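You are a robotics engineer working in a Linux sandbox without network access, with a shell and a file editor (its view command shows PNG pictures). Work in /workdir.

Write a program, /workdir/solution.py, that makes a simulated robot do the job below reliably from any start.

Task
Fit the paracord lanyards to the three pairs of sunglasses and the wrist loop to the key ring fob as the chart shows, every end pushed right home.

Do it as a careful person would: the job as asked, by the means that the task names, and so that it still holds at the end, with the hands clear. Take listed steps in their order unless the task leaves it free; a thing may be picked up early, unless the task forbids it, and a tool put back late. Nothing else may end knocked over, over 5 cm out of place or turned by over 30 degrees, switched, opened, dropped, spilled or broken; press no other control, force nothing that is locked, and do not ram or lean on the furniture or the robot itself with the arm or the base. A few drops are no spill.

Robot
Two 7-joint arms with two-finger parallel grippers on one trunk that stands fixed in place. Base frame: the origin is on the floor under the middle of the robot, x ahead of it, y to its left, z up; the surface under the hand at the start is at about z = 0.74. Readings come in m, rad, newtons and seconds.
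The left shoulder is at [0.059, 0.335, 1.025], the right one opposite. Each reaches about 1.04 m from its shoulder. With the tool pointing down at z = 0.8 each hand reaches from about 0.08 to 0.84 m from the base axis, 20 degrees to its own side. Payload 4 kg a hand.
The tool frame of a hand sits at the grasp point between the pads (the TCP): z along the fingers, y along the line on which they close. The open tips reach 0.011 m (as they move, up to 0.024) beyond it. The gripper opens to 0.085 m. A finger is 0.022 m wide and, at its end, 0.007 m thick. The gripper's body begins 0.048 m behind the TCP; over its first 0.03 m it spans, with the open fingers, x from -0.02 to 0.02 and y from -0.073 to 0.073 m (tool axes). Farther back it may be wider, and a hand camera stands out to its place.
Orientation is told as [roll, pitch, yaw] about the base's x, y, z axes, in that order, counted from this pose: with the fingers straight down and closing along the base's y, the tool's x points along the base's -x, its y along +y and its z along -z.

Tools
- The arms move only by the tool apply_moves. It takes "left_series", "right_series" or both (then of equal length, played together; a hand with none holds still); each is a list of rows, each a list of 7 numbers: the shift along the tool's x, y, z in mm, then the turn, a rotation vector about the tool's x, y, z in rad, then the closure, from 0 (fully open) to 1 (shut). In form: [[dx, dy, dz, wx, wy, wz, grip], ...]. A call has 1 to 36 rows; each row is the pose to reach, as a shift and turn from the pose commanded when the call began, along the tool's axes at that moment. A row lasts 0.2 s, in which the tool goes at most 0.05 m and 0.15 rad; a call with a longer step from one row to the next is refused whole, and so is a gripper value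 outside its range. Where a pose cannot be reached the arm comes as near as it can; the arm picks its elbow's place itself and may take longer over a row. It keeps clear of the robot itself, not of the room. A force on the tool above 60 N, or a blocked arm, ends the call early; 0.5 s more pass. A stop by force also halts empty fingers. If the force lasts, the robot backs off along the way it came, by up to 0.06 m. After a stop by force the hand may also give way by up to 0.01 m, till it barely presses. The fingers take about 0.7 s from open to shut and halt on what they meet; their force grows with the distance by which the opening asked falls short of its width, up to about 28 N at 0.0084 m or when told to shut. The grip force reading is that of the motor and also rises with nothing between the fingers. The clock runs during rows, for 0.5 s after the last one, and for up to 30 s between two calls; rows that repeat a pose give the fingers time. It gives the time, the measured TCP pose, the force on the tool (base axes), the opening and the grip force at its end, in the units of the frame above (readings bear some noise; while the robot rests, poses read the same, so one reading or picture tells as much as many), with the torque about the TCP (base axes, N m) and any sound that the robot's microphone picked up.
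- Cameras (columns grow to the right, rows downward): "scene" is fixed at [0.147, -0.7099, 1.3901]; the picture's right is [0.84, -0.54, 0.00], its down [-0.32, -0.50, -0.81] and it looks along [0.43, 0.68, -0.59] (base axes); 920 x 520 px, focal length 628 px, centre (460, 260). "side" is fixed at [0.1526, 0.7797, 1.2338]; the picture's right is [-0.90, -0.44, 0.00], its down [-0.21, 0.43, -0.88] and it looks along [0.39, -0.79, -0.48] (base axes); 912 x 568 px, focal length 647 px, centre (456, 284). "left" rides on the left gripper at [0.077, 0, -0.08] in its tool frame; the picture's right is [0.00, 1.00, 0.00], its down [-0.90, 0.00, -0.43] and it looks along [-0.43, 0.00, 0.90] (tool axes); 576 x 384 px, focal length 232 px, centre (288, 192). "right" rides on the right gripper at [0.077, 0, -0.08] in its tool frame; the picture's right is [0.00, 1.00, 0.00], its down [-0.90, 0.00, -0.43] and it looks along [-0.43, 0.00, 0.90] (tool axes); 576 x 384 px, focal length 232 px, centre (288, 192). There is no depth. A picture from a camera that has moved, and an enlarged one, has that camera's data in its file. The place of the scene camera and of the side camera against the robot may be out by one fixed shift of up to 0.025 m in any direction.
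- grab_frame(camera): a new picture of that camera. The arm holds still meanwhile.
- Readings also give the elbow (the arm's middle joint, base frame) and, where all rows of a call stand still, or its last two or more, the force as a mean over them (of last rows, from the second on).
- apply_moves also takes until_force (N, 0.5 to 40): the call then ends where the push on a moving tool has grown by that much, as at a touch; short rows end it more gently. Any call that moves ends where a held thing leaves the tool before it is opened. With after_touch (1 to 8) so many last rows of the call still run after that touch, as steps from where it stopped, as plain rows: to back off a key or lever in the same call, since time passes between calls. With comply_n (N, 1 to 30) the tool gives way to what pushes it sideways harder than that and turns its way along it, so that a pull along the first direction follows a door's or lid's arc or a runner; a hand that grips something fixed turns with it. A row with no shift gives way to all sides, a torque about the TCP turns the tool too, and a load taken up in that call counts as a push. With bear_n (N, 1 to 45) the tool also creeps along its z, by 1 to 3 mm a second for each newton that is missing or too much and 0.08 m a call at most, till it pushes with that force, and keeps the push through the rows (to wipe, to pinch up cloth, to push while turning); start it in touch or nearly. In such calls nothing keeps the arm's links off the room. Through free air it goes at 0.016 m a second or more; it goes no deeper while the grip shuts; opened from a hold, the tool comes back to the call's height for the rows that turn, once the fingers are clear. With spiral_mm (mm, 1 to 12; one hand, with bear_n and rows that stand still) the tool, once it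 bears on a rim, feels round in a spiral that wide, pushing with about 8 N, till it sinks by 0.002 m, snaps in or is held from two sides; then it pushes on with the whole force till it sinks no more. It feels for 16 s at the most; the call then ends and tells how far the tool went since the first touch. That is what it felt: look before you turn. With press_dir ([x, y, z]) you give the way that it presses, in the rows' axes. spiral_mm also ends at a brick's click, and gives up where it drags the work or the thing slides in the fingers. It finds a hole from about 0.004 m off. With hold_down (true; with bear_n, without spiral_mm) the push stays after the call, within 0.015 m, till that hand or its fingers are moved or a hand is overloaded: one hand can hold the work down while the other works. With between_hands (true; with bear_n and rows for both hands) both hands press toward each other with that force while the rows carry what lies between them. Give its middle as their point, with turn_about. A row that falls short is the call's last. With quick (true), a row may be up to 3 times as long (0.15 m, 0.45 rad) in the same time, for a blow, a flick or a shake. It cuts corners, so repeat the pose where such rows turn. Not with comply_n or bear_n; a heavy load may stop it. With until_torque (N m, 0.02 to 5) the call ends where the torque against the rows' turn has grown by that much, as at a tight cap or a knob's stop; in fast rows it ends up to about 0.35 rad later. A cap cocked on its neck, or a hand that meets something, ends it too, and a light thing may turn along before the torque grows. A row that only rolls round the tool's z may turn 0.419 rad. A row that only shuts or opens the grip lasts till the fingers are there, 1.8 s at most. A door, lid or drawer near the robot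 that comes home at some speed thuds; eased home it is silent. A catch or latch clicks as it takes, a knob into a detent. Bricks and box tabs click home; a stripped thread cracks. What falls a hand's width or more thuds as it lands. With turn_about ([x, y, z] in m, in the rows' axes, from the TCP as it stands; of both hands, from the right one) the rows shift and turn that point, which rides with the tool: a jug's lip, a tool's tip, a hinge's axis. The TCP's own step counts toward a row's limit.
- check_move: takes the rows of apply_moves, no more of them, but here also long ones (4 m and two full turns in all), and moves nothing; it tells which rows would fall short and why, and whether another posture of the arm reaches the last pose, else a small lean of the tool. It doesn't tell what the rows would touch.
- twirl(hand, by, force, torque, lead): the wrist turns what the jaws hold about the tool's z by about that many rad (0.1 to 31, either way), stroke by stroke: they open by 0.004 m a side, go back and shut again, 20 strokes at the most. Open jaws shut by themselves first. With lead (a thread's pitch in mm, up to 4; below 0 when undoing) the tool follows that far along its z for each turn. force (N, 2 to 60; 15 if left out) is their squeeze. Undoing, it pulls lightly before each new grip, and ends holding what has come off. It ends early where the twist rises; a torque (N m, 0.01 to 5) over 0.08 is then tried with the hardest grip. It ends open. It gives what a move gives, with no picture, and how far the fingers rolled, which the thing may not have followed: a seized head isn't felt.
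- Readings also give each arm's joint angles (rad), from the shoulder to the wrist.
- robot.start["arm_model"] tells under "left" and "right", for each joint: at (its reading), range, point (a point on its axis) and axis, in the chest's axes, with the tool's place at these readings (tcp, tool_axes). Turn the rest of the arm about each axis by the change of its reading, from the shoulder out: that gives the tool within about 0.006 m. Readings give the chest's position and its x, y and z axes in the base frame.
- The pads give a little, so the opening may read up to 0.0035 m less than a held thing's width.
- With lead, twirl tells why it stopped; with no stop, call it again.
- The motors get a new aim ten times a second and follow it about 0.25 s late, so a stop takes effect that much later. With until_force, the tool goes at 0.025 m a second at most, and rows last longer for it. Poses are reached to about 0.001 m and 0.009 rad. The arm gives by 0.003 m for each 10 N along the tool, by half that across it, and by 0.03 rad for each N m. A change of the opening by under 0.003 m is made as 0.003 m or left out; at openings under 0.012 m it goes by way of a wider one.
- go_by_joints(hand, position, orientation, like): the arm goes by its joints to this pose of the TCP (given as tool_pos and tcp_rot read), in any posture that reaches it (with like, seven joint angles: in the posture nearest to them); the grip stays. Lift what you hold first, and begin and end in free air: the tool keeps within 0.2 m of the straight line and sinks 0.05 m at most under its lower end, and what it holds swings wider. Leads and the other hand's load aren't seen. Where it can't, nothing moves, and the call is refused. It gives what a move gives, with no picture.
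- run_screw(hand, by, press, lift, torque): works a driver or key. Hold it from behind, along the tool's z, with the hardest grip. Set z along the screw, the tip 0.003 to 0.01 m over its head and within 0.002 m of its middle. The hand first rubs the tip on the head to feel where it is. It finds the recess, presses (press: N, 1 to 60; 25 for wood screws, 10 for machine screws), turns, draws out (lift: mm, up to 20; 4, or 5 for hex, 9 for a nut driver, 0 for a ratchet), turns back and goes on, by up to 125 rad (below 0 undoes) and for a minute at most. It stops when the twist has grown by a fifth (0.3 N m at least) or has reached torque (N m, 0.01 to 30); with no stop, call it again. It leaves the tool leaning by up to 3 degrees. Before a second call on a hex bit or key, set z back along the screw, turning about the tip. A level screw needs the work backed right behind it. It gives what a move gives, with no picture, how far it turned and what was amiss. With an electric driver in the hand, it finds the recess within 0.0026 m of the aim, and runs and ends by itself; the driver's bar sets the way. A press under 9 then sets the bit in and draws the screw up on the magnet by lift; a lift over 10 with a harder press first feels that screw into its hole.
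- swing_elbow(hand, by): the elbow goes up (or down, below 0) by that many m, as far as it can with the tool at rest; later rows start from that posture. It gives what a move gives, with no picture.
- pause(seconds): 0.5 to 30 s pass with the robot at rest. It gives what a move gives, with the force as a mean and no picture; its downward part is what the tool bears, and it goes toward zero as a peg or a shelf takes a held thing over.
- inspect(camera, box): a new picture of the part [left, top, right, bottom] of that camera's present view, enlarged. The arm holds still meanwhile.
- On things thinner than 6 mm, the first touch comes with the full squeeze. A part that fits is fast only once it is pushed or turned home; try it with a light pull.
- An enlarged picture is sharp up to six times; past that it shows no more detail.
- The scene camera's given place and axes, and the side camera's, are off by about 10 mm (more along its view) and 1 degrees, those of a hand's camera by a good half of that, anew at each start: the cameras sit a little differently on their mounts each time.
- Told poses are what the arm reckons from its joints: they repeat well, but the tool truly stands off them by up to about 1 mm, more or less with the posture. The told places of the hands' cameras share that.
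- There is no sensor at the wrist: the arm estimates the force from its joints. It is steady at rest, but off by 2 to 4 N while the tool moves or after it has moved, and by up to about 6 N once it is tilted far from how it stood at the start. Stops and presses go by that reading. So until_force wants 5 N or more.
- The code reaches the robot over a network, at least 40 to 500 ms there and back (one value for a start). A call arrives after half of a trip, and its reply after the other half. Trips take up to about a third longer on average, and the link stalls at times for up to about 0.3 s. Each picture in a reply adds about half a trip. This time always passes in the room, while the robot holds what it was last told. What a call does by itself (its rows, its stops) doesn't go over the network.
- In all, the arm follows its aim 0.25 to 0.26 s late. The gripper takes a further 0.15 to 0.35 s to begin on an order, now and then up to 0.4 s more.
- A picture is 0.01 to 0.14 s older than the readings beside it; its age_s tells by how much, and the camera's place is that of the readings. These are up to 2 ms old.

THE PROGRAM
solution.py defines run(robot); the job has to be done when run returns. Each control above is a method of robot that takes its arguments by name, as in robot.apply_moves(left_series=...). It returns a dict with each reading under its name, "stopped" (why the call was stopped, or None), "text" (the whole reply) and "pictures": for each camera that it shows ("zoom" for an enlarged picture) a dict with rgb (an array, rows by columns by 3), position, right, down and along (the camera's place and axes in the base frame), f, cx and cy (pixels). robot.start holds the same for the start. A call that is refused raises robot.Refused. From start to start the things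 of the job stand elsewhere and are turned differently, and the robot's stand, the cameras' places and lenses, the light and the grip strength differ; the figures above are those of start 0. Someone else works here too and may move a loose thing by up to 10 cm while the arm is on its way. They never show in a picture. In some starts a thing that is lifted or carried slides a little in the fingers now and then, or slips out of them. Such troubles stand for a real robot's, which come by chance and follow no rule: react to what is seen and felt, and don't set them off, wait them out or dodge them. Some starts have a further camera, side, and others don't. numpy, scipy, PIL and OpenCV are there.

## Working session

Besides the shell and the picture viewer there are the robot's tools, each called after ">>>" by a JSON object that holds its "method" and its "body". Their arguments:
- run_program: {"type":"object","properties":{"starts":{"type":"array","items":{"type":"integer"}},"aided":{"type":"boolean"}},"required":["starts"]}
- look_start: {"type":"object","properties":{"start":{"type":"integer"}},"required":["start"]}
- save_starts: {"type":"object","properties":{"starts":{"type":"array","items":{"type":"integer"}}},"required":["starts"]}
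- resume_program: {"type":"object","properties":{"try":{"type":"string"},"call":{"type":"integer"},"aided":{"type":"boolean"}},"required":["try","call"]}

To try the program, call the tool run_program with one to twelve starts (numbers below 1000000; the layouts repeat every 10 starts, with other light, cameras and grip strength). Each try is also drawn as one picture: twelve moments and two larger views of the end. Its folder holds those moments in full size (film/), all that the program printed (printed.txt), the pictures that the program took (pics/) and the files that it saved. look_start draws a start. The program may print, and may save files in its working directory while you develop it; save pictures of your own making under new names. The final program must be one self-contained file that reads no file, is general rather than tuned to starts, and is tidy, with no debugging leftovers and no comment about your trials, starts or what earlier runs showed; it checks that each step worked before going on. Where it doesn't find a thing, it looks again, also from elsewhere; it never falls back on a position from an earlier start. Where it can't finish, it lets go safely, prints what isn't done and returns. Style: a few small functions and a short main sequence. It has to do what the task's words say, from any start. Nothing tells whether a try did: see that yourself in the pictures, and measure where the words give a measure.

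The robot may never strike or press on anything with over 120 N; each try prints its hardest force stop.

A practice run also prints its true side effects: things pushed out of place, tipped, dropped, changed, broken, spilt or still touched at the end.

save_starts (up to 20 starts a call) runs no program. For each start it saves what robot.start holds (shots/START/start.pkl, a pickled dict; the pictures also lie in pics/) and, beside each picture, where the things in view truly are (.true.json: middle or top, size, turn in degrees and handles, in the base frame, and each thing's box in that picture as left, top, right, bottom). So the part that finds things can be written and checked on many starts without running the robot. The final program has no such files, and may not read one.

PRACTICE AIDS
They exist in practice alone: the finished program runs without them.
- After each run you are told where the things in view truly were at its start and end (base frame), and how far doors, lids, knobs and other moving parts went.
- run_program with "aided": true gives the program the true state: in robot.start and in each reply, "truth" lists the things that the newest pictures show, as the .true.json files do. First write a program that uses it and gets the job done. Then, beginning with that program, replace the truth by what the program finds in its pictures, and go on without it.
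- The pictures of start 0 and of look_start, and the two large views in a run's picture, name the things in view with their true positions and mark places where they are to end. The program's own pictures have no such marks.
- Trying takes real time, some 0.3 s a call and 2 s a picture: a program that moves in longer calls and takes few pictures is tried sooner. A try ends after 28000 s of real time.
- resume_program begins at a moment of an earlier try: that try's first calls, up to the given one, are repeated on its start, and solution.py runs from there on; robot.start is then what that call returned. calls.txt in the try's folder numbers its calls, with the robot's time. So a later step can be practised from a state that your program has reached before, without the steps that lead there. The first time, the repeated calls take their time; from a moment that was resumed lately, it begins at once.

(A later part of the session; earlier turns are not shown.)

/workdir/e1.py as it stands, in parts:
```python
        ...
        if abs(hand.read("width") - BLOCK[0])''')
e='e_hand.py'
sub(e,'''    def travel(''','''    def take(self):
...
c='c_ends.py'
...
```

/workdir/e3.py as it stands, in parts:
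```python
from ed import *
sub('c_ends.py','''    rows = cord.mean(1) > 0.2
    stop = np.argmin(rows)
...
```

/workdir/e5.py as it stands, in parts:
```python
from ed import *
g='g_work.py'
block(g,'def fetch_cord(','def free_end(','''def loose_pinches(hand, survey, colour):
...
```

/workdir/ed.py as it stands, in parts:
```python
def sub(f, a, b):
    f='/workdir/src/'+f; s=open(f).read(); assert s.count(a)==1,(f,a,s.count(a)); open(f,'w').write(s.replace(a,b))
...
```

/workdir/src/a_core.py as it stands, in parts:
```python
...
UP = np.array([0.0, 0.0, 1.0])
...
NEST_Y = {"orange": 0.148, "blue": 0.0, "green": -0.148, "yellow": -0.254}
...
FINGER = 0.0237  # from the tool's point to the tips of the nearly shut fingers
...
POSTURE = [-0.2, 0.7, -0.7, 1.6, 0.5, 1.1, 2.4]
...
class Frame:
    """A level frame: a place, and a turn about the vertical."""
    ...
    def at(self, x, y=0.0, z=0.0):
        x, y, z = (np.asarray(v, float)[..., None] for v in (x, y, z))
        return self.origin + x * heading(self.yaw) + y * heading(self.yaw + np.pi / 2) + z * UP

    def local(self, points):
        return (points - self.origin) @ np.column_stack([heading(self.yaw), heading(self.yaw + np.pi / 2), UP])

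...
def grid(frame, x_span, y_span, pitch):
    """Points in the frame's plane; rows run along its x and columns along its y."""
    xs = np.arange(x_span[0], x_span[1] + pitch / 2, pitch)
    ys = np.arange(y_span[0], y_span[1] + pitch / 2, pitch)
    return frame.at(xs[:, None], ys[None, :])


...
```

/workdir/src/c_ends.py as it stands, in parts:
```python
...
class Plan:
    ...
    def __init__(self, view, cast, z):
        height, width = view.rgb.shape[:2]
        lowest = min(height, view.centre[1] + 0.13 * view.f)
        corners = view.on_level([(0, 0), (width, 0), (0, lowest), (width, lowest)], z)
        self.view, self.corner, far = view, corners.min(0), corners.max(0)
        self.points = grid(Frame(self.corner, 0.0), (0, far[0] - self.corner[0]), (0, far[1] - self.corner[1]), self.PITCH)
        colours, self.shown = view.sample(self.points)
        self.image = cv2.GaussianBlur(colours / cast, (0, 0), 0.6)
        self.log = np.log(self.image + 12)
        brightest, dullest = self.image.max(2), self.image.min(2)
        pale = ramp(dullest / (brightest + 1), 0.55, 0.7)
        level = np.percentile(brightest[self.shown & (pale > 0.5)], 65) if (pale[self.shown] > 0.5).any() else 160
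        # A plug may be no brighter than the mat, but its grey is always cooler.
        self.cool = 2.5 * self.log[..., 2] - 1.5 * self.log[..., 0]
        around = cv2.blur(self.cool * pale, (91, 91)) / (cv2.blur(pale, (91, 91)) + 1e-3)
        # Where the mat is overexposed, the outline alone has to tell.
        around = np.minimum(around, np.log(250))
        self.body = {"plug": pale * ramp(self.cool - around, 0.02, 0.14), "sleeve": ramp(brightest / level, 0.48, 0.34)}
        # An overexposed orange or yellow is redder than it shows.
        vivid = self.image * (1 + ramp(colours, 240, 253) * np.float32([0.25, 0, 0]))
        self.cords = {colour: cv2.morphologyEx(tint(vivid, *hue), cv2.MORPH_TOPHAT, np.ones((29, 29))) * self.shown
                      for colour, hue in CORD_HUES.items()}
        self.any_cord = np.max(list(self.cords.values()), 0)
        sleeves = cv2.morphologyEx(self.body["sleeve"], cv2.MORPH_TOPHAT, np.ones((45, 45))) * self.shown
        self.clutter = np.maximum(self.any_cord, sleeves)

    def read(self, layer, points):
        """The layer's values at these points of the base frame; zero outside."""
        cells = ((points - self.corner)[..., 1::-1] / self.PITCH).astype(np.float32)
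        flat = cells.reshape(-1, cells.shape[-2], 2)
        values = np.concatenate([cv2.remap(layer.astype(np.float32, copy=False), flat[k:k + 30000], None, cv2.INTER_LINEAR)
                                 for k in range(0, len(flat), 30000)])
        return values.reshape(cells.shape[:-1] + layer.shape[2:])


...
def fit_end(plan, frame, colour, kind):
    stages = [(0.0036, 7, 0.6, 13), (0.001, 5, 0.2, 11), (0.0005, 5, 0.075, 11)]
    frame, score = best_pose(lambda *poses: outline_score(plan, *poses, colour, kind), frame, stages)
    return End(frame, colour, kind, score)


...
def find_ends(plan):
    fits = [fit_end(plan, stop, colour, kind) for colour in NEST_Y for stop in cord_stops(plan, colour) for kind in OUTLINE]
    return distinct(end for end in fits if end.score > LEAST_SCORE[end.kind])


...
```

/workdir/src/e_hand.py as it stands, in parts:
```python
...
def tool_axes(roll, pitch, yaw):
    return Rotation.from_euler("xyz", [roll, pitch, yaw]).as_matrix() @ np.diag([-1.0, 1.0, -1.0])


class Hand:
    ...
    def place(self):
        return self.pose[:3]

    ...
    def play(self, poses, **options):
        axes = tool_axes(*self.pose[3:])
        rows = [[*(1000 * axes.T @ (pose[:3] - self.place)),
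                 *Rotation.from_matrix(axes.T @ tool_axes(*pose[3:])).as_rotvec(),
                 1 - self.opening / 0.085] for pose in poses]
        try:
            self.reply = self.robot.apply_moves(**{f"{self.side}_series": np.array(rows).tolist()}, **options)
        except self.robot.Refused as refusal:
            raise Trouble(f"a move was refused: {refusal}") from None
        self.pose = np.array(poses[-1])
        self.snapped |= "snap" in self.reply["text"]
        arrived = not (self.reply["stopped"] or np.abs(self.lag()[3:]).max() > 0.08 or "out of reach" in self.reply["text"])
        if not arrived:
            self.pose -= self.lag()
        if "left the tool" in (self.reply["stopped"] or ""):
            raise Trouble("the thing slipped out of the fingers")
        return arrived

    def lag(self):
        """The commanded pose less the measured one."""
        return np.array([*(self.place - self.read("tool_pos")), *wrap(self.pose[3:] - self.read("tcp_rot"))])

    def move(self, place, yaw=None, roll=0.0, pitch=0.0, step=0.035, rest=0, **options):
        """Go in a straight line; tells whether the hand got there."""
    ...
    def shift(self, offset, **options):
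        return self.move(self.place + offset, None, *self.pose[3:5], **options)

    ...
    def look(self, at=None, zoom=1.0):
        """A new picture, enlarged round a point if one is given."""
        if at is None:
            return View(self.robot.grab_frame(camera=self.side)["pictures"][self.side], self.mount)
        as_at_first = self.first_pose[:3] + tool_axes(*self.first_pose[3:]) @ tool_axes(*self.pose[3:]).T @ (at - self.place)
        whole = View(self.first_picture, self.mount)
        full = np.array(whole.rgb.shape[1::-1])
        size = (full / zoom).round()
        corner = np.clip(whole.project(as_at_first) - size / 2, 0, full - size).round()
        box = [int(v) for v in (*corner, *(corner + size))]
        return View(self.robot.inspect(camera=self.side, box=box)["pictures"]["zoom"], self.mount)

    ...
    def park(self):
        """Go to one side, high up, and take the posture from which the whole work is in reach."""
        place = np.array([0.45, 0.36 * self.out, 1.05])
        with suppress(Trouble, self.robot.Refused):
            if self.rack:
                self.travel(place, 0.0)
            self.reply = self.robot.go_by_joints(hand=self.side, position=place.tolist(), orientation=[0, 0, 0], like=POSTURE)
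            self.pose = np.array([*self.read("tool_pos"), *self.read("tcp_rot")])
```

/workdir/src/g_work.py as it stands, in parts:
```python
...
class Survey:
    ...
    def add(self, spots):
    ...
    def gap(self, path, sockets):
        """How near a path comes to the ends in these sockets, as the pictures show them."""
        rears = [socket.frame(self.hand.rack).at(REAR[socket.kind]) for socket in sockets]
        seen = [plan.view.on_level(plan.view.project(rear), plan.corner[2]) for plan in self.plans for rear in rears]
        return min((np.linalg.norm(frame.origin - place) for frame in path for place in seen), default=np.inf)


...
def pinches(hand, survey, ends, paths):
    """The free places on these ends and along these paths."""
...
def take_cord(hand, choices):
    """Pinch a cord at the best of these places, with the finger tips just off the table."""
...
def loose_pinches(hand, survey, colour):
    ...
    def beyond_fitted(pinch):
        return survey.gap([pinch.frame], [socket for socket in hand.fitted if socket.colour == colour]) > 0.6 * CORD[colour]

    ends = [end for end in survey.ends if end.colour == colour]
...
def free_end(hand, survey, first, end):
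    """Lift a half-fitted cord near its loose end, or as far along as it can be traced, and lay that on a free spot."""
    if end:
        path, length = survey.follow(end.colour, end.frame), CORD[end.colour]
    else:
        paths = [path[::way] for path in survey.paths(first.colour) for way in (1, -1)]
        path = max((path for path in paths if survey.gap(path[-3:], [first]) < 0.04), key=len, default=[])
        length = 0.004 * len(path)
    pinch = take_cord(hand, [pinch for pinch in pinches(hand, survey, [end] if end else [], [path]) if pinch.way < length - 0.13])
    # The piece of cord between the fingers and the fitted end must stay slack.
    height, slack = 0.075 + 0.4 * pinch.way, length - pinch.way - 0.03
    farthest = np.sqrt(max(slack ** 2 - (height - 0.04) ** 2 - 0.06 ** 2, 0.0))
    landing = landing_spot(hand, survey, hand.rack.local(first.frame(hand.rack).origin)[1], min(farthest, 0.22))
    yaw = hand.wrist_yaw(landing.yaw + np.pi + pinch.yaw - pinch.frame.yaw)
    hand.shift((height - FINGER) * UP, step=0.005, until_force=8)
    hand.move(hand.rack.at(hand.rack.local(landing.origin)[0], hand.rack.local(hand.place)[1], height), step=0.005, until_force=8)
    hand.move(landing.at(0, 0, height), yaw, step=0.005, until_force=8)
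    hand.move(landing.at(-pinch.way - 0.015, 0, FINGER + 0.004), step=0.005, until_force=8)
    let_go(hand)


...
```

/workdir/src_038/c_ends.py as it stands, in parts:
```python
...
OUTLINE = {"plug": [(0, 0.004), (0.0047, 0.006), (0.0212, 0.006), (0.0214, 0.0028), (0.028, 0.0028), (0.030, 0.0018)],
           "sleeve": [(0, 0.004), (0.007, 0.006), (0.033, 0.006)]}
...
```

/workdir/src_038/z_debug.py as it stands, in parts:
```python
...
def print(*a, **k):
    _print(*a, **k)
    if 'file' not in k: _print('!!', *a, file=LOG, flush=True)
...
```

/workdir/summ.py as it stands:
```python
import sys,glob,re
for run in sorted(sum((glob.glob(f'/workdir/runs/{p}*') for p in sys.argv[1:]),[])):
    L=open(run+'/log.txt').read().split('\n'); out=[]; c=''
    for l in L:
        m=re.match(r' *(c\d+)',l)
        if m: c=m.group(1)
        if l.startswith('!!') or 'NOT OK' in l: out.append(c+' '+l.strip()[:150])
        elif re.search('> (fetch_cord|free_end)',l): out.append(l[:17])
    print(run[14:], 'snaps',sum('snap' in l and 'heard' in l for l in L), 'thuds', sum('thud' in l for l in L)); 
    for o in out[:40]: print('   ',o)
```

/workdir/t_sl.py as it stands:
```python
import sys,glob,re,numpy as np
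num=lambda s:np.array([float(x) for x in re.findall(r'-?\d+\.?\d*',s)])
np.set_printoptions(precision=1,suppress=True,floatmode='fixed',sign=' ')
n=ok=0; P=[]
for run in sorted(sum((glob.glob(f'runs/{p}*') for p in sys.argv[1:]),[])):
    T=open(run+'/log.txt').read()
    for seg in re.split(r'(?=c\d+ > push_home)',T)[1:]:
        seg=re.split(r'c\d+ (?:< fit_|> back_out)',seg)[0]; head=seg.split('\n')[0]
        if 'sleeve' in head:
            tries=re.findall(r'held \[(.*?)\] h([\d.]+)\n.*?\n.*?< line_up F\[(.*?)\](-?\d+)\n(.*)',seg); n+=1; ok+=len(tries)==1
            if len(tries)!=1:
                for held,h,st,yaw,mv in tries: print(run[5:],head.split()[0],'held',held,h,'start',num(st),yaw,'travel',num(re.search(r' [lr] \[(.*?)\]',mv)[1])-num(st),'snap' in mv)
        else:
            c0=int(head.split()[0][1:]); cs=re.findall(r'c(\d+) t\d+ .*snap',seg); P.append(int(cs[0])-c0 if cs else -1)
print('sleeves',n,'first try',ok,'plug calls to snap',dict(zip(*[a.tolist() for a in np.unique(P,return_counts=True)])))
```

```bash
cd /workdir && python3 - <<'E'
from ed import *
sub('c_ends.py','''        self.view, self.corner, far = view, corners.min(0), corners.max(0)
        self.points = grid(Frame(self.corner, 0.0), (0, far[0] - self.corner[0]), (0, far[1] - self.corner[1]), self.PITCH)
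''','''        self.view, self.corner, size = view, corners.min(0), np.ptp(corners, axis=0)
        self.points = grid(Frame(self.corner, 0.0), (0, size[0]), (0, size[1]), self.PITCH)
''')
sub('c_ends.py','''        flat = cells.reshape(-1, cells.shape[-2], 2)
        values = np.concatenate([cv2.remap(layer.astype(np.float32, copy=False), flat[k:k + 30000], None, cv2.INTER_LINEAR)
                                 for k in range(0, len(flat), 30000)])
''','''        flat, layer = cells.reshape(-1, cells.shape[-2], 2), layer.astype(np.float32, copy=False)
        values = np.concatenate([cv2.remap(layer, flat[k:k + 30000], None, cv2.INTER_LINEAR)
                                 for k in range(0, len(flat), 30000)])
''')
sub('c_ends.py','''    fits = [fit_end(plan, stop, colour, kind) for colour in NEST_Y for stop in cord_stops(plan, colour) for kind in OUTLINE]
''','''    fits = [fit_end(plan, stop, colour, kind)
            for colour in CORD for stop in cord_stops(plan, colour) for kind in OUTLINE]
''')
sub('e_hand.py','''        arrived = not (self.reply["stopped"] or np.abs(self.lag()[3:]).max() > 0.08 or "out of reach" in self.reply["text"])
''','''        fell_short = np.abs(self.lag()[3:]).max() > 0.08 or "out of reach" in self.reply["text"]
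        arrived = not (self.reply["stopped"] or fell_short)
''')
sub('e_hand.py','''        as_at_first = self.first_pose[:3] + tool_axes(*self.first_pose[3:]) @ tool_axes(*self.pose[3:]).T @ (at - self.place)
''','''        in_tool = tool_axes(*self.pose[3:]).T @ (at - self.place)
        as_at_first = self.first_pose[:3] + tool_axes(*self.first_pose[3:]) @ in_tool
''')
sub('e_hand.py','''            self.reply = self.robot.go_by_joints(hand=self.side, position=place.tolist(), orientation=[0, 0, 0], like=POSTURE)
''','''            self.reply = self.robot.go_by_joints(hand=self.side, position=place.tolist(), orientation=[0, 0, 0],
                                                 like=POSTURE)
''')
sub('g_work.py','''        return survey.gap([pinch.frame], [socket for socket in hand.fitted if socket.colour == colour]) > 0.6 * CORD[colour]
''','''        fitted = [socket for socket in hand.fitted if socket.colour == colour]
        return survey.gap([pinch.frame], fitted) > 0.6 * CORD[colour]
''')
sub('g_work.py','''    pinch = take_cord(hand, [pinch for pinch in pinches(hand, survey, [end] if end else [], [path]) if pinch.way < length - 0.13])
''','''    choices = pinches(hand, survey, [end] if end else [], [path])
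    pinch = take_cord(hand, [pinch for pinch in choices if pinch.way < length - 0.13])
''')
sub('g_work.py','''    hand.shift((height - FINGER) * UP, step=0.005, until_force=8)
    hand.move(hand.rack.at(hand.rack.local(landing.origin)[0], hand.rack.local(hand.place)[1], height), step=0.005, until_force=8)
    hand.move(landing.at(0, 0, height), yaw, step=0.005, until_force=8)
    hand.move(landing.at(-pinch.way - 0.015, 0, FINGER + 0.004), step=0.005, until_force=8)
''','''    rack, gently = hand.rack, {"step": 0.005, "until_force": 8}
    hand.shift((height - FINGER) * UP, **gently)
    hand.move(rack.at(rack.local(landing.origin)[0], rack.local(hand.place)[1], height), **gently)
    hand.move(landing.at(0, 0, height), yaw, **gently)
    hand.move(landing.at(-pinch.way - 0.015, 0, FINGER + 0.004), **gently)
''')
E
grep -n '.\{121,\}' src/[a-y]_*.py; ./build.sh
python3 - <<'E'
# crude check for unused / undefined global names in the final build
import ast,glob,builtins,re
src=''.join(open(f).read() for f in sorted(glob.glob('/workdir/src/[a-y]_*.py')))
t=ast.parse(src)
defs=set()
for n in t.body:
    if isinstance(n,(ast.FunctionDef,ast.ClassDef)): defs.add(n.name)
    elif isinstance(n,ast.Assign):
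        for x in ast.walk(n):
            if isinstance(x,ast.Name) and isinstance(x.ctx,ast.Store): defs.add(x.id)
    elif isinstance(n,(ast.Import,ast.ImportFrom)):
        for a in n.names: defs.add(a.asname or a.name)
loads={x.id for x in ast.walk(t) if isinstance(x,ast.Name) and isinstance(x.ctx,ast.Load)}
stores={x.id for x in ast.walk(t) if isinstance(x,ast.Name) and isinstance(x.ctx,ast.Store)}|{a.arg for x in ast.walk(t) if isinstance(x,ast.arguments) for a in x.args+([x.vararg] if x.vararg else [])+([x.kwarg] if x.kwarg else [])}|{x.name for x in ast.walk(t) if isinstance(x,(ast.FunctionDef,ast.ExceptHandler))}
print('unused globals',defs-loads); print('undefined',loads-defs-stores-set(dir(builtins)))
for f in ast.walk(t):
    if isinstance(f,ast.FunctionDef):
        st={x.id for x in ast.walk(f) if isinstance(x,ast.Name) and isinstance(x.ctx,ast.Store)}|{a.arg for a in f.args.args}
        ld={x.id for x in ast.walk(f) if isinstance(x,ast.Name) and isinstance(x.ctx,ast.Load)}
        if st-ld-{'_','self'}: print(f.name,'unused locals',st-ld)
attrs_s={x.attr for x in ast.walk(t) if isinstance(x,ast.Attribute) and isinstance(x.ctx,ast.Store)}|{f.name for c in t.body if isinstance(c,ast.ClassDef) for f in c.body if isinstance(f,ast.FunctionDef)}
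attrs_l={x.attr for x in ast.walk(t) if isinstance(x,ast.Attribute) and isinstance(x.ctx,ast.Load)}
print('unused attrs',attrs_s-attrs_l)
E
```

```text
1210 solution.py
unused globals {'run'}
undefined set()
unused attrs {'__str__', '__init__'}
```

>>> {"method": "run_program", "body": {"starts": [200,201,202,203,204,205,206,207,208,209]}}

```text
start 200: the program ran to its end; ended at 881 s after 471 calls; force stops 0; side effects: none; picture: runs/039_start200/film.png
truly, at the start (base frame, m): orange lanyard cord middle [0.497, 0.394, 0.743]; orange cord sleeve middle [0.648, 0.386, 0.746], turned -92.0 degrees; orange cord plug middle [0.348, 0.399, 0.746], turned -93.0 degrees; orange lanyard cord middle [0.618, 0.25, 0.744]; orange cord plug middle [0.478, 0.285, 0.746], turned -125.0 degrees; orange cord sleeve middle [0.763, 0.213, 0.746], turned -104.0 degrees; blue lanyard cord middle [0.449, 0.262, 0.747]; blue cord sleeve middle [0.554, 0.27, 0.746], turned -76.0 degrees; blue cord plug middle [0.43, 0.199, 0.746], turned 36.0 degrees; blue lanyard cord middle [0.521, 0.285, 0.743]; blue cord plug middle [0.424, 0.255, 0.746], turned -55.0 degrees; blue cord sleeve middle [0.625, 0.292, 0.746], turned -86.0 degrees; green lanyard cord middle [0.492, -0.301, 0.743]; green cord sleeve middle [0.642, -0.304, 0.746], turned -92.0 degrees; green cord plug middle [0.343, -0.296, 0.746], turned -92.0 degrees; green lanyard cord middle [0.594, -0.369, 0.743]
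truly, at the end (base frame, m): orange lanyard cord middle [0.396, 0.198, 0.751]; orange cord sleeve middle [0.468, 0.219, 0.78], turned 85.0 degrees; orange cord plug middle [0.471, 0.173, 0.76], turned 91.0 degrees; orange lanyard cord middle [0.403, 0.133, 0.751]; orange cord plug middle [0.471, 0.148, 0.76], turned 91.0 degrees; orange cord sleeve middle [0.463, 0.107, 0.78], turned 107.0 degrees; blue lanyard cord middle [0.403, -0.015, 0.751]; blue cord sleeve middle [0.465, -0.043, 0.78], turned -91.0 degrees; blue cord plug middle [0.471, 0.0, 0.76], turned 90.0 degrees; blue lanyard cord middle [0.396, 0.048, 0.752]; blue cord plug middle [0.471, 0.025, 0.76], turned 89.0 degrees; blue cord sleeve middle [0.466, 0.069, 0.78], turned -90.0 degrees; green lanyard cord middle [0.414, -0.132, 0.751]; green cord sleeve middle [0.46, -0.085, 0.78], turned -119.0 degrees; green cord plug middle [0.471, -0.122, 0.76], turned 89.0 degrees; green lanyard cord middle [0.397, -0.173, 0.753]
All ends are home.

start 201: the program ran to its end; ended at 882 s after 457 calls; force stops 0; side effects: none; picture: runs/039_start201/film.png
truly, at the start (base frame, m): orange lanyard cord middle [0.554, 0.288, 0.743]; orange cord sleeve middle [0.705, 0.282, 0.746], turned -91.0 degrees; orange cord plug middle [0.405, 0.29, 0.746], turned -91.0 degrees; orange lanyard cord middle [0.659, 0.164, 0.744]; orange cord plug middle [0.52, 0.182, 0.746], turned -103.0 degrees; orange cord sleeve middle [0.795, 0.132, 0.746], turned -96.0 degrees; blue lanyard cord middle [0.554, 0.239, 0.743]; blue cord sleeve middle [0.704, 0.25, 0.746], turned -86.0 degrees; blue cord plug middle [0.405, 0.231, 0.746], turned -86.0 degrees; blue lanyard cord middle [0.641, 0.154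, 0.743]; blue cord plug middle [0.493, 0.147, 0.746], turned -88.0 degrees; blue cord sleeve middle [0.791, 0.16, 0.746], turned -87.0 degrees; green lanyard cord middle [0.701, -0.418, 0.746]; green cord sleeve middle [0.799, -0.378, 0.746], turned -91.0 degrees; green cord plug middle [0.707, -0.406, 0.747], turned 25.0 degrees; green lanyard cord middle [0.551, -0.406, 0.743]
truly, at the end (base frame, m): orange lanyard cord middle [0.445, 0.099, 0.752]; orange cord sleeve middle [0.517, 0.118, 0.78], turned -64.0 degrees; orange cord plug middle [0.521, 0.073, 0.76], turned 91.0 degrees; orange lanyard cord middle [0.454, 0.035, 0.751]; orange cord plug middle [0.521, 0.048, 0.76], turned 92.0 degrees; orange cord sleeve middle [0.514, 0.006, 0.78], turned -144.0 degrees; blue lanyard cord middle [0.451, -0.146, 0.753]; blue cord sleeve middle [0.516, -0.145, 0.78], turned -89.0 degrees; blue cord plug middle [0.521, -0.099, 0.76], turned -90.0 degrees; blue lanyard cord middle [0.445, -0.045, 0.753]; blue cord plug middle [0.521, -0.074, 0.76], turned 177.0 degrees; blue cord sleeve middle [0.514, -0.033, 0.78], turned 91.0 degrees; green lanyard cord middle [0.445, -0.264, 0.753]; green cord sleeve middle [0.516, -0.292, 0.78], turned -90.0 degrees; green cord plug middle [0.521, -0.247, 0.76], turned -91.0 degrees; green lanyard cord middle [0.455, -0.213, 0.751]
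All ends are home.

start 202: the program ran to its end; ended at 746 s after 448 calls; force stops 0; side effects: none; picture: runs/039_start202/film.png
truly, at the start (base frame, m): orange lanyard cord middle [0.556, 0.392, 0.743]; orange cord sleeve middle [0.707, 0.383, 0.746], turned -92.0 degrees; orange cord plug middle [0.407, 0.395, 0.746], turned -92.0 degrees; orange lanyard cord middle [0.633, 0.244, 0.743]; orange cord plug middle [0.484, 0.246, 0.746], turned -91.0 degrees; orange cord sleeve middle [0.784, 0.241, 0.746], turned -91.0 degrees; blue lanyard cord middle [0.555, 0.335, 0.743]; blue cord sleeve middle [0.704, 0.313, 0.746], turned -99.0 degrees; blue cord plug middle [0.408, 0.359, 0.746], turned -99.0 degrees; blue lanyard cord middle [0.623, 0.275, 0.743]; blue cord plug middle [0.474, 0.274, 0.746], turned -90.0 degrees; blue cord sleeve middle [0.773, 0.275, 0.746], turned -90.0 degrees; green lanyard cord middle [0.599, -0.287, 0.743]; green cord sleeve middle [0.75, -0.294, 0.746], turned -93.0 degrees; green cord plug middle [0.45, -0.279, 0.746], turned -93.0 degrees; green lanyard cord middle [0.541, -0.315, 0.743]
truly, at the end (base frame, m): orange lanyard cord middle [0.447, 0.199, 0.752]; orange cord sleeve middle [0.521, 0.223, 0.779], turned 153.0 degrees; orange cord plug middle [0.521, 0.173, 0.76], turned 92.0 degrees; orange lanyard cord middle [0.454, 0.14, 0.75]; orange cord plug middle [0.521, 0.148, 0.76], turned 92.0 degrees; orange cord sleeve middle [0.51, 0.112, 0.78], turned 97.0 degrees; blue lanyard cord middle [0.445, 0.051, 0.752]; blue cord sleeve middle [0.516, 0.069, 0.78], turned 65.0 degrees; blue cord plug middle [0.521, 0.025, 0.76], turned 90.0 degrees; blue lanyard cord middle [0.454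, -0.013, 0.751]; blue cord plug middle [0.521, 0.001, 0.76], turned 90.0 degrees; blue cord sleeve middle [0.514, -0.042, 0.78], turned -137.0 degrees; green lanyard cord middle [0.451, -0.097, 0.751]; green cord sleeve middle [0.513, -0.081, 0.78], turned 94.0 degrees; green cord plug middle [0.521, -0.122, 0.76], turned 89.0 degrees; green lanyard cord middle [0.446, -0.175, 0.752]
All ends are home.

start 203: the program ran to its end; ended at 734 s after 446 calls; force stops 0; side effects: none; picture: runs/039_start203/film.png
truly, at the start (base frame, m): orange lanyard cord middle [0.601, 0.336, 0.743]; orange cord sleeve middle [0.749, 0.344, 0.746], turned -95.0 degrees; orange cord plug middle [0.453, 0.329, 0.746], turned -86.0 degrees; orange lanyard cord middle [0.502, 0.382, 0.743]; orange cord plug middle [0.353, 0.384, 0.746], turned -91.0 degrees; orange cord sleeve middle [0.652, 0.379, 0.746], turned -90.0 degrees; blue lanyard cord middle [0.536, 0.358, 0.744]; blue cord sleeve middle [0.658, 0.403, 0.749], turned 4.0 degrees; blue cord plug middle [0.389, 0.349, 0.746], turned -78.0 degrees; blue lanyard cord middle [0.538, 0.291, 0.743]; blue cord plug middle [0.389, 0.292, 0.746], turned -90.0 degrees; blue cord sleeve middle [0.688, 0.289, 0.746], turned -90.0 degrees; green lanyard cord middle [0.515, -0.248, 0.743]; green cord sleeve middle [0.665, -0.257, 0.746], turned -94.0 degrees; green cord plug middle [0.366, -0.237, 0.746], turned -94.0 degrees; green lanyard cord middle [0.641, -0.292, 0.743]
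truly, at the end (base frame, m): orange lanyard cord middle [0.396, 0.246, 0.751]; orange cord sleeve middle [0.468, 0.269, 0.78], turned -69.0 degrees; orange cord plug middle [0.471, 0.223, 0.76], turned 91.0 degrees; orange lanyard cord middle [0.394, 0.171, 0.753]; orange cord plug middle [0.471, 0.198, 0.76], turned 82.0 degrees; orange cord sleeve middle [0.462, 0.157, 0.78], turned -93.0 degrees; blue lanyard cord middle [0.395, 0.1, 0.752]; blue cord sleeve middle [0.467, 0.121, 0.78], turned -78.0 degrees; blue cord plug middle [0.471, 0.075, 0.76], turned 91.0 degrees; blue lanyard cord middle [0.403, 0.037, 0.751]; blue cord plug middle [0.471, 0.05, 0.76], turned 91.0 degrees; blue cord sleeve middle [0.463, 0.009, 0.78], turned 88.0 degrees; green lanyard cord middle [0.401, -0.062, 0.751]; green cord sleeve middle [0.463, -0.03, 0.78], turned 98.0 degrees; green cord plug middle [0.471, -0.073, 0.76], turned 90.0 degrees; green lanyard cord middle [0.395, -0.124, 0.752]
All ends are home.

start 204: the program ran to its end; ended at 816 s after 505 calls; force stops 0; side effects: none; picture: runs/039_start204/film.png
truly, at the start (base frame, m): orange lanyard cord middle [0.493, 0.44, 0.744]; orange cord sleeve middle [0.606, 0.458, 0.746], turned 156.0 degrees; orange cord plug middle [0.403, 0.444, 0.746], turned 163.0 degrees; orange lanyard cord middle [0.439, 0.434, 0.744]; orange cord plug middle [0.393, 0.414, 0.746], turned 3.0 degrees; orange cord sleeve middle [0.454, 0.327, 0.746], turned -145.0 degrees; blue lanyard cord middle [0.593, 0.395, 0.743]; blue cord sleeve middle [0.722, 0.448, 0.746], turned -74.0 degrees; blue cord plug middle [0.458, 0.352, 0.746], turned -65.0 degrees; blue lanyard cord middle [0.527, 0.294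, 0.743]; blue cord plug middle [0.378, 0.292, 0.746], turned -90.0 degrees; blue cord sleeve middle [0.678, 0.294, 0.746], turned -90.0 degrees; green lanyard cord middle [0.45, -0.228, 0.743]; green cord sleeve middle [0.598, -0.256, 0.746], turned -101.0 degrees; green cord plug middle [0.304, -0.199, 0.746], turned -101.0 degrees; green lanyard cord middle [0.523, -0.299, 0.743]
truly, at the end (base frame, m): orange lanyard cord middle [0.346, 0.172, 0.752]; orange cord sleeve middle [0.413, 0.157, 0.78], turned 92.0 degrees; orange cord plug middle [0.421, 0.198, 0.76], turned 91.0 degrees; orange lanyard cord middle [0.345, 0.25, 0.752]; orange cord plug middle [0.421, 0.223, 0.76], turned 91.0 degrees; orange cord sleeve middle [0.417, 0.268, 0.779], turned 89.0 degrees; blue lanyard cord middle [0.349, 0.098, 0.753]; blue cord sleeve middle [0.416, 0.12, 0.779], turned -90.0 degrees; blue cord plug middle [0.421, 0.075, 0.76], turned 92.0 degrees; blue lanyard cord middle [0.376, 0.065, 0.752]; blue cord plug middle [0.421, 0.05, 0.76], turned 91.0 degrees; blue cord sleeve middle [0.413, 0.008, 0.78], turned -85.0 degrees; green lanyard cord middle [0.354, -0.037, 0.751]; green cord sleeve middle [0.413, -0.03, 0.78], turned 93.0 degrees; green cord plug middle [0.421, -0.071, 0.76], turned 88.0 degrees; green lanyard cord middle [0.351, -0.14, 0.752]
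All ends are home.

start 205: the program ran to its end; ended at 2055 s after 1348 calls; force stops 0; side effects: none; picture: runs/039_start205/film.png
truly, at the start (base frame, m): orange lanyard cord middle [0.685, 0.345, 0.743]; orange cord sleeve middle [0.836, 0.35, 0.746], turned -87.0 degrees; orange cord plug middle [0.537, 0.335, 0.746], turned -87.0 degrees; orange lanyard cord middle [0.768, 0.278, 0.743]; orange cord plug middle [0.621, 0.303, 0.746], turned -100.0 degrees; orange cord sleeve middle [0.916, 0.25, 0.746], turned -100.0 degrees; blue lanyard cord middle [0.699, 0.242, 0.743]; blue cord sleeve middle [0.85, 0.243, 0.746], turned -90.0 degrees; blue cord plug middle [0.55, 0.244, 0.746], turned -90.0 degrees; blue lanyard cord middle [0.672, 0.202, 0.743]; blue cord plug middle [0.524, 0.213, 0.746], turned -94.0 degrees; blue cord sleeve middle [0.822, 0.19, 0.746], turned -94.0 degrees; green lanyard cord middle [0.84, -0.351, 0.744]; green cord sleeve middle [0.883, -0.44, 0.746], turned -107.0 degrees; green cord plug middle [0.932, -0.297, 0.746], turned 84.0 degrees; green lanyard cord middle [0.691, -0.366, 0.743]
truly, at the end (base frame, m): orange lanyard cord middle [0.545, 0.148, 0.752]; orange cord sleeve middle [0.617, 0.168, 0.78], turned -24.0 degrees; orange cord plug middle [0.621, 0.123, 0.76], turned 91.0 degrees; orange lanyard cord middle [0.554, 0.084, 0.751]; orange cord plug middle [0.621, 0.098, 0.76], turned 92.0 degrees; orange cord sleeve middle [0.614, 0.056, 0.78], turned 88.0 degrees; blue lanyard cord middle [0.544, -0.001, 0.752]; blue cord sleeve middle [0.614, 0.017, 0.78], turned -65.0 degrees; blue cord plug middle [0.621, -0.025, 0.76], turned 91.0 degrees; blue lanyard cord middle [0.555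, -0.066, 0.751]; blue cord plug middle [0.621, -0.05, 0.76], turned 92.0 degrees; blue cord sleeve middle [0.616, -0.095, 0.779], turned 98.0 degrees; green lanyard cord middle [0.57, -0.213, 0.753]; green cord sleeve middle [0.619, -0.245, 0.779], turned 93.0 degrees; green cord plug middle [0.621, -0.197, 0.76], turned -97.0 degrees; green lanyard cord middle [0.563, -0.177, 0.751]
right hand: the left yellow plug did not snap home
right hand: the left yellow plug did not snap home
right hand: the yellow block is not in sight
right hand: the yellow block does not go into its cradle
right hand: the yellow block is not in sight
right hand: the yellow block does not go into its cradle
right hand: the yellow block is not in sight
right hand: the yellow block is not in sight
Not fitted: left yellow plug, right yellow plug

start 206: the program ran to its end; ended at 897 s after 466 calls; force stops 0; side effects: none; picture: runs/039_start206/film.png
truly, at the start (base frame, m): orange lanyard cord middle [0.736, 0.337, 0.743]; orange cord sleeve middle [0.887, 0.332, 0.746], turned -91.0 degrees; orange cord plug middle [0.587, 0.337, 0.746], turned -91.0 degrees; orange lanyard cord middle [0.665, 0.403, 0.743]; orange cord plug middle [0.516, 0.402, 0.746], turned -90.0 degrees; orange cord sleeve middle [0.816, 0.403, 0.746], turned -90.0 degrees; blue lanyard cord middle [0.612, 0.378, 0.743]; blue cord sleeve middle [0.762, 0.365, 0.746], turned -96.0 degrees; blue cord plug middle [0.464, 0.395, 0.746], turned -96.0 degrees; blue lanyard cord middle [0.67, 0.311, 0.743]; blue cord plug middle [0.521, 0.315, 0.746], turned -92.0 degrees; blue cord sleeve middle [0.82, 0.304, 0.746], turned -92.0 degrees; green lanyard cord middle [0.657, -0.299, 0.743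]; green cord sleeve middle [0.797, -0.352, 0.746], turned -111.0 degrees; green cord plug middle [0.518, -0.245, 0.746], turned -111.0 degrees; green lanyard cord middle [0.676, -0.301, 0.743]
truly, at the end (base frame, m): orange lanyard cord middle [0.502, 0.189, 0.751]; orange cord sleeve middle [0.56, 0.161, 0.78], turned 90.0 degrees; orange cord plug middle [0.571, 0.199, 0.76], turned 91.0 degrees; orange lanyard cord middle [0.498, 0.241, 0.753]; orange cord plug middle [0.571, 0.224, 0.76], turned 91.0 degrees; orange cord sleeve middle [0.571, 0.273, 0.779], turned 15.0 degrees; blue lanyard cord middle [0.495, 0.102, 0.752]; blue cord sleeve middle [0.567, 0.12, 0.78], turned -65.0 degrees; blue cord plug middle [0.571, 0.076, 0.76], turned 90.0 degrees; blue lanyard cord middle [0.504, 0.039, 0.751]; blue cord plug middle [0.571, 0.051, 0.76], turned 90.0 degrees; blue cord sleeve middle [0.563, 0.008, 0.78], turned -100.0 degrees; green lanyard cord middle [0.503, -0.051, 0.751]; green cord sleeve middle [0.564, -0.03, 0.78], turned 95.0 degrees; green cord plug middle [0.571, -0.073, 0.76], turned 89.0 degrees; green lanyard cord middle [0.496, -0.117, 0.752]
All ends are home.

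start 207: the program ran to its end; ended at 916 s after 530 calls; force stops 0; side effects: none; picture: runs/039_start207/film.png
truly, at the start (base frame, m): orange lanyard cord middle [0.682, 0.333, 0.743]; orange cord sleeve middle [0.833, 0.334, 0.746], turned -89.0 degrees; orange cord plug middle [0.533, 0.328, 0.746], turned -89.0 degrees; orange lanyard cord middle [0.717, 0.269, 0.743]; orange cord plug middle [0.568, 0.269, 0.746], turned -91.0 degrees; orange cord sleeve middle [0.867, 0.266, 0.746], turned -91.0 degrees; blue lanyard cord middle [0.668, 0.249, 0.743]; blue cord sleeve middle [0.818, 0.25, 0.746], turned -90.0 degrees; blue cord plug middle [0.519, 0.25, 0.746], turned -90.0 degrees; blue lanyard cord middle [0.682, 0.203, 0.743]; blue cord plug middle [0.533, 0.207, 0.746], turned -92.0 degrees; blue cord sleeve middle [0.833, 0.197, 0.746], turned -92.0 degrees; green lanyard cord middle [0.707, -0.33, 0.743]; green cord sleeve middle [0.858, -0.332, 0.746], turned -91.0 degrees; green cord plug middle [0.558, -0.327, 0.746], turned -91.0 degrees; green lanyard cord middle [0.641, -0.429, 0.743]
truly, at the end (base frame, m): orange lanyard cord middle [0.546, 0.144, 0.752]; orange cord sleeve middle [0.617, 0.168, 0.78], turned -58.0 degrees; orange cord plug middle [0.621, 0.123, 0.76], turned 91.0 degrees; orange lanyard cord middle [0.552, 0.076, 0.751]; orange cord plug middle [0.621, 0.098, 0.76], turned 91.0 degrees; orange cord sleeve middle [0.613, 0.056, 0.78], turned 85.0 degrees; blue lanyard cord middle [0.544, -0.001, 0.752]; blue cord sleeve middle [0.615, 0.018, 0.78], turned -77.0 degrees; blue cord plug middle [0.621, -0.024, 0.76], turned 90.0 degrees; blue lanyard cord middle [0.555, -0.064, 0.751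]; blue cord plug middle [0.621, -0.049, 0.76], turned 90.0 degrees; blue cord sleeve middle [0.615, -0.094, 0.78], turned 95.0 degrees; green lanyard cord middle [0.552, -0.147, 0.75]; green cord sleeve middle [0.613, -0.131, 0.78], turned 83.0 degrees; green cord plug middle [0.621, -0.173, 0.76], turned 90.0 degrees; green lanyard cord middle [0.56, -0.196, 0.753]
right hand: the end is not between the fingers
All ends are home.

start 208: the program ran to its end; ended at 717 s after 431 calls; force stops 0; side effects: none; picture: runs/039_start208/film.png
truly, at the start (base frame, m): orange lanyard cord middle [0.692, 0.412, 0.748]; orange cord sleeve middle [0.794, 0.306, 0.749], turned 22.0 degrees; orange cord plug middle [0.566, 0.485, 0.746], turned -100.0 degrees; orange lanyard cord middle [0.773, 0.461, 0.743]; orange cord plug middle [0.627, 0.449, 0.746], turned -85.0 degrees; orange cord sleeve middle [0.918, 0.482, 0.746], turned -84.0 degrees; blue lanyard cord middle [0.645, 0.422, 0.743]; blue cord sleeve middle [0.795, 0.412, 0.746], turned -94.0 degrees; blue cord plug middle [0.497, 0.434, 0.746], turned -94.0 degrees; blue lanyard cord middle [0.73, 0.376, 0.743]; blue cord plug middle [0.581, 0.377, 0.746], turned -91.0 degrees; blue cord sleeve middle [0.881, 0.374, 0.746], turned -91.0 degrees; green lanyard cord middle [0.678, -0.19, 0.743]; green cord sleeve middle [0.829, -0.196, 0.746], turned -92.0 degrees; green cord plug middle [0.53, -0.183, 0.746], turned -92.0 degrees; green lanyard cord middle [0.708, -0.266, 0.744]
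truly, at the end (base frame, m): orange lanyard cord middle [0.552, 0.236, 0.751]; orange cord sleeve middle [0.613, 0.207, 0.78], turned -98.0 degrees; orange cord plug middle [0.621, 0.248, 0.76], turned 90.0 degrees; orange lanyard cord middle [0.547, 0.299, 0.751]; orange cord plug middle [0.621, 0.273, 0.76], turned 90.0 degrees; orange cord sleeve middle [0.618, 0.319, 0.78], turned 82.0 degrees; blue lanyard cord middle [0.545, 0.151, 0.752]; blue cord sleeve middle [0.617, 0.17, 0.78], turned -69.0 degrees; blue cord plug middle [0.621, 0.125, 0.76], turned 91.0 degrees; blue lanyard cord middle [0.553, 0.089, 0.751]; blue cord plug middle [0.621, 0.1, 0.76], turned 91.0 degrees; blue cord sleeve middle [0.613, 0.058, 0.78], turned 180.0 degrees; green lanyard cord middle [0.551, 0.001, 0.751]; green cord sleeve middle [0.613, 0.02, 0.78], turned 62.0 degrees; green cord plug middle [0.621, -0.023, 0.76], turned 90.0 degrees; green lanyard cord middle [0.545, -0.07, 0.752]
All ends are home.

start 209: the program ran to its end; ended at 788 s after 465 calls; force stops 0; side effects: none; picture: runs/039_start209/film.png
truly, at the start (base frame, m): orange lanyard cord middle [0.603, 0.33, 0.743]; orange cord sleeve middle [0.753, 0.319, 0.746], turned -93.0 degrees; orange cord plug middle [0.454, 0.336, 0.746], turned -93.0 degrees; orange lanyard cord middle [0.624, 0.291, 0.743]; orange cord plug middle [0.475, 0.305, 0.746], turned -96.0 degrees; orange cord sleeve middle [0.773, 0.274, 0.746], turned -96.0 degrees; blue lanyard cord middle [0.667, 0.238, 0.744]; blue cord sleeve middle [0.807, 0.213, 0.746], turned -95.0 degrees; blue cord plug middle [0.531, 0.246, 0.746], turned -89.0 degrees; blue lanyard cord middle [0.61, 0.224, 0.743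]; blue cord plug middle [0.462, 0.214, 0.746], turned -87.0 degrees; blue cord sleeve middle [0.759, 0.232, 0.746], turned -85.0 degrees; green lanyard cord middle [0.61, -0.382, 0.747]; green cord sleeve middle [0.697, -0.375, 0.746], turned -82.0 degrees; green cord plug middle [0.505, -0.363, 0.746], turned -94.0 degrees; green lanyard cord middle [0.543, -0.359, 0.743]
truly, at the end (base frame, m): orange lanyard cord middle [0.446, 0.147, 0.752]; orange cord sleeve middle [0.518, 0.169, 0.78], turned -55.0 degrees; orange cord plug middle [0.521, 0.124, 0.76], turned 90.0 degrees; orange lanyard cord middle [0.453, 0.083, 0.751]; orange cord plug middle [0.521, 0.099, 0.76], turned 90.0 degrees; orange cord sleeve middle [0.513, 0.057, 0.78], turned 129.0 degrees; blue lanyard cord middle [0.445, 0.0, 0.752]; blue cord sleeve middle [0.517, 0.02, 0.78], turned -82.0 degrees; blue cord plug middle [0.521, -0.024, 0.76], turned 92.0 degrees; blue lanyard cord middle [0.454, -0.063, 0.751]; blue cord plug middle [0.521, -0.049, 0.76], turned 91.0 degrees; blue cord sleeve middle [0.513, -0.092, 0.78], turned 90.0 degrees; green lanyard cord middle [0.446, -0.222, 0.752]; green cord sleeve middle [0.518, -0.242, 0.78], turned 92.0 degrees; green cord plug middle [0.521, -0.196, 0.76], turned 89.0 degrees; green lanyard cord middle [0.46, -0.168, 0.751]
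All ends are home.
```

```bash
cd /workdir && python3 summ.py 039 | cut -c1-170; python3 t_sl.py 039; grep -n 'yellow' runs/039_start205/log.txt | head -40 | cut -c1-200
```

```text
039_start200 snaps 14 thuds 0
    c324 > fetch_cord
    c462 !! All ends are home.
039_start201 snaps 14 thuds 0
    c87 > fetch_cord 
    c448 !! All ends are home.
039_start202 snaps 14 thuds 0
    c439 !! All ends are home.
039_start203 snaps 14 thuds 0
    c437 !! All ends are home.
039_start204 snaps 14 thuds 0
    c88 > fetch_cord 
    c364 > fetch_cord
    c496 !! All ends are home.
039_start205 snaps 12 thuds 0
    c358 > fetch_cord
    c488 !! right hand: the left yellow plug did not snap home
    c533 !! right hand: the left yellow plug did not snap home
    c629 !! right hand: the yellow block is not in sight
    c833 !! right hand: the yellow block does not go into its cradle
    c992 !! right hand: the yellow block is not in sight
    c1182 !! right hand: the yellow block does not go into its cradle
    c1256 !! right hand: the yellow block is not in sight
    c1294 !! right hand: the yellow block is not in sight
    c1334 !! Not fitted: left yellow plug, right yellow plug
039_start206 snaps 14 thuds 0
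    c456 !! All ends are home.
039_start207 snaps 14 thuds 0
    c343 !! right hand: the end is not between the fingers
    c357 > fetch_cord
    c389 > fetch_cord
    c521 !! All ends are home.
039_start208 snaps 14 thuds 0
    c422 !! All ends are home.
039_start209 snaps 14 thuds 0
    c455 !! All ends are home.
039_start200 c391 held -1.1 -0.7 19.6 start [ -36.5 -197.5   60.0] 0 travel [24.8  0.3 -0.4] False
039_start200 c391 held -0.7 -0.1 19.6 start [ -27.3 -211.0   61.2] 5 travel [20.7  1.6 -1.2] True
039_start202 c178 held  0.6 -1.  19.7 start [-35.4  93.4  60.1] 0 travel [14.5 -1.4 -0.3] False
039_start202 c178 held  0.4 -0.7 19.7 start [-28.5  84.5  61.3] 6 travel [20.6  1.8 -2.2] True
039_start202 c238 held  0.6 -0.3 19.7 start [-40.8 197.9  60.1] 0 travel [27.7  3.3 -1.2] False
039_start202 c238 held  0.1 -0.7 19.7 start [-29.1 212.3  61.3] -5 travel [20.7 -1.4 -4.2] True
039_start205 c426 held -1.6  0.9 19.2 start [ -36.4 -199.6   59.6] 0 travel [27.2  1.1 -0.1] False
039_start205 c426 held -1.7  0.9 19.2 start [ -25.8 -215.4   60.8] 7 travel [40.9  6.1 -4.0] True
039_start206 c230 held -0.6 -0.6 19.2 start [-39.0 199.0  59.6] 0 travel [25.6 -0.4 -0.8] False
039_start206 c230 held  0.  -0.3 19.2 start [-29.6 211.5  60.8] -3 travel [21.0 -1.8 -2.3] True
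sleeves 60 first try 55 plug calls to snap {-1: 2, 6: 1, 7: 75, 11: 1, 12: 1}
199:c441 > fit_first_end ((left yellow plug, right yellow plug))
206:c467 > push_home (left yellow plug, F[  -0.5 -239.8   20.3]-4, 19.5)
216:!! right hand: the left yellow plug did not snap home
218:c493 > fit_first_end ((left yellow plug, right yellow plug))
225:c516 > push_home (left yellow plug, F[   1.  -241.5   20.3]-0, 19.1)
233:!! right hand: the left yellow plug did not snap home
236:c538 > fit_first_end ((left yellow plug, right yellow plug))
258:!! right hand: the yellow block is not in sight
260:c666 > fit_first_end ((left yellow plug, right yellow plug))
288:!! right hand: the yellow block does not go into its cradle
290:c837 > fit_first_end ((left yellow plug, right yellow plug))
316:!! right hand: the yellow block is not in sight
318:c1030 > fit_first_end ((left yellow plug, right yellow plug))
348:!! right hand: the yellow block does not go into its cradle
350:c1187 > fit_first_end ((left yellow plug, right yellow plug))
368:!! right hand: the yellow block is not in sight
370:c1294 > fit_first_end ((left yellow plug, right yellow plug))
372:!! right hand: the yellow block is not in sight
374:!! Not fitted: left yellow plug, right yellow plug
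```

View /workdir/runs/039_start205/end.jpg

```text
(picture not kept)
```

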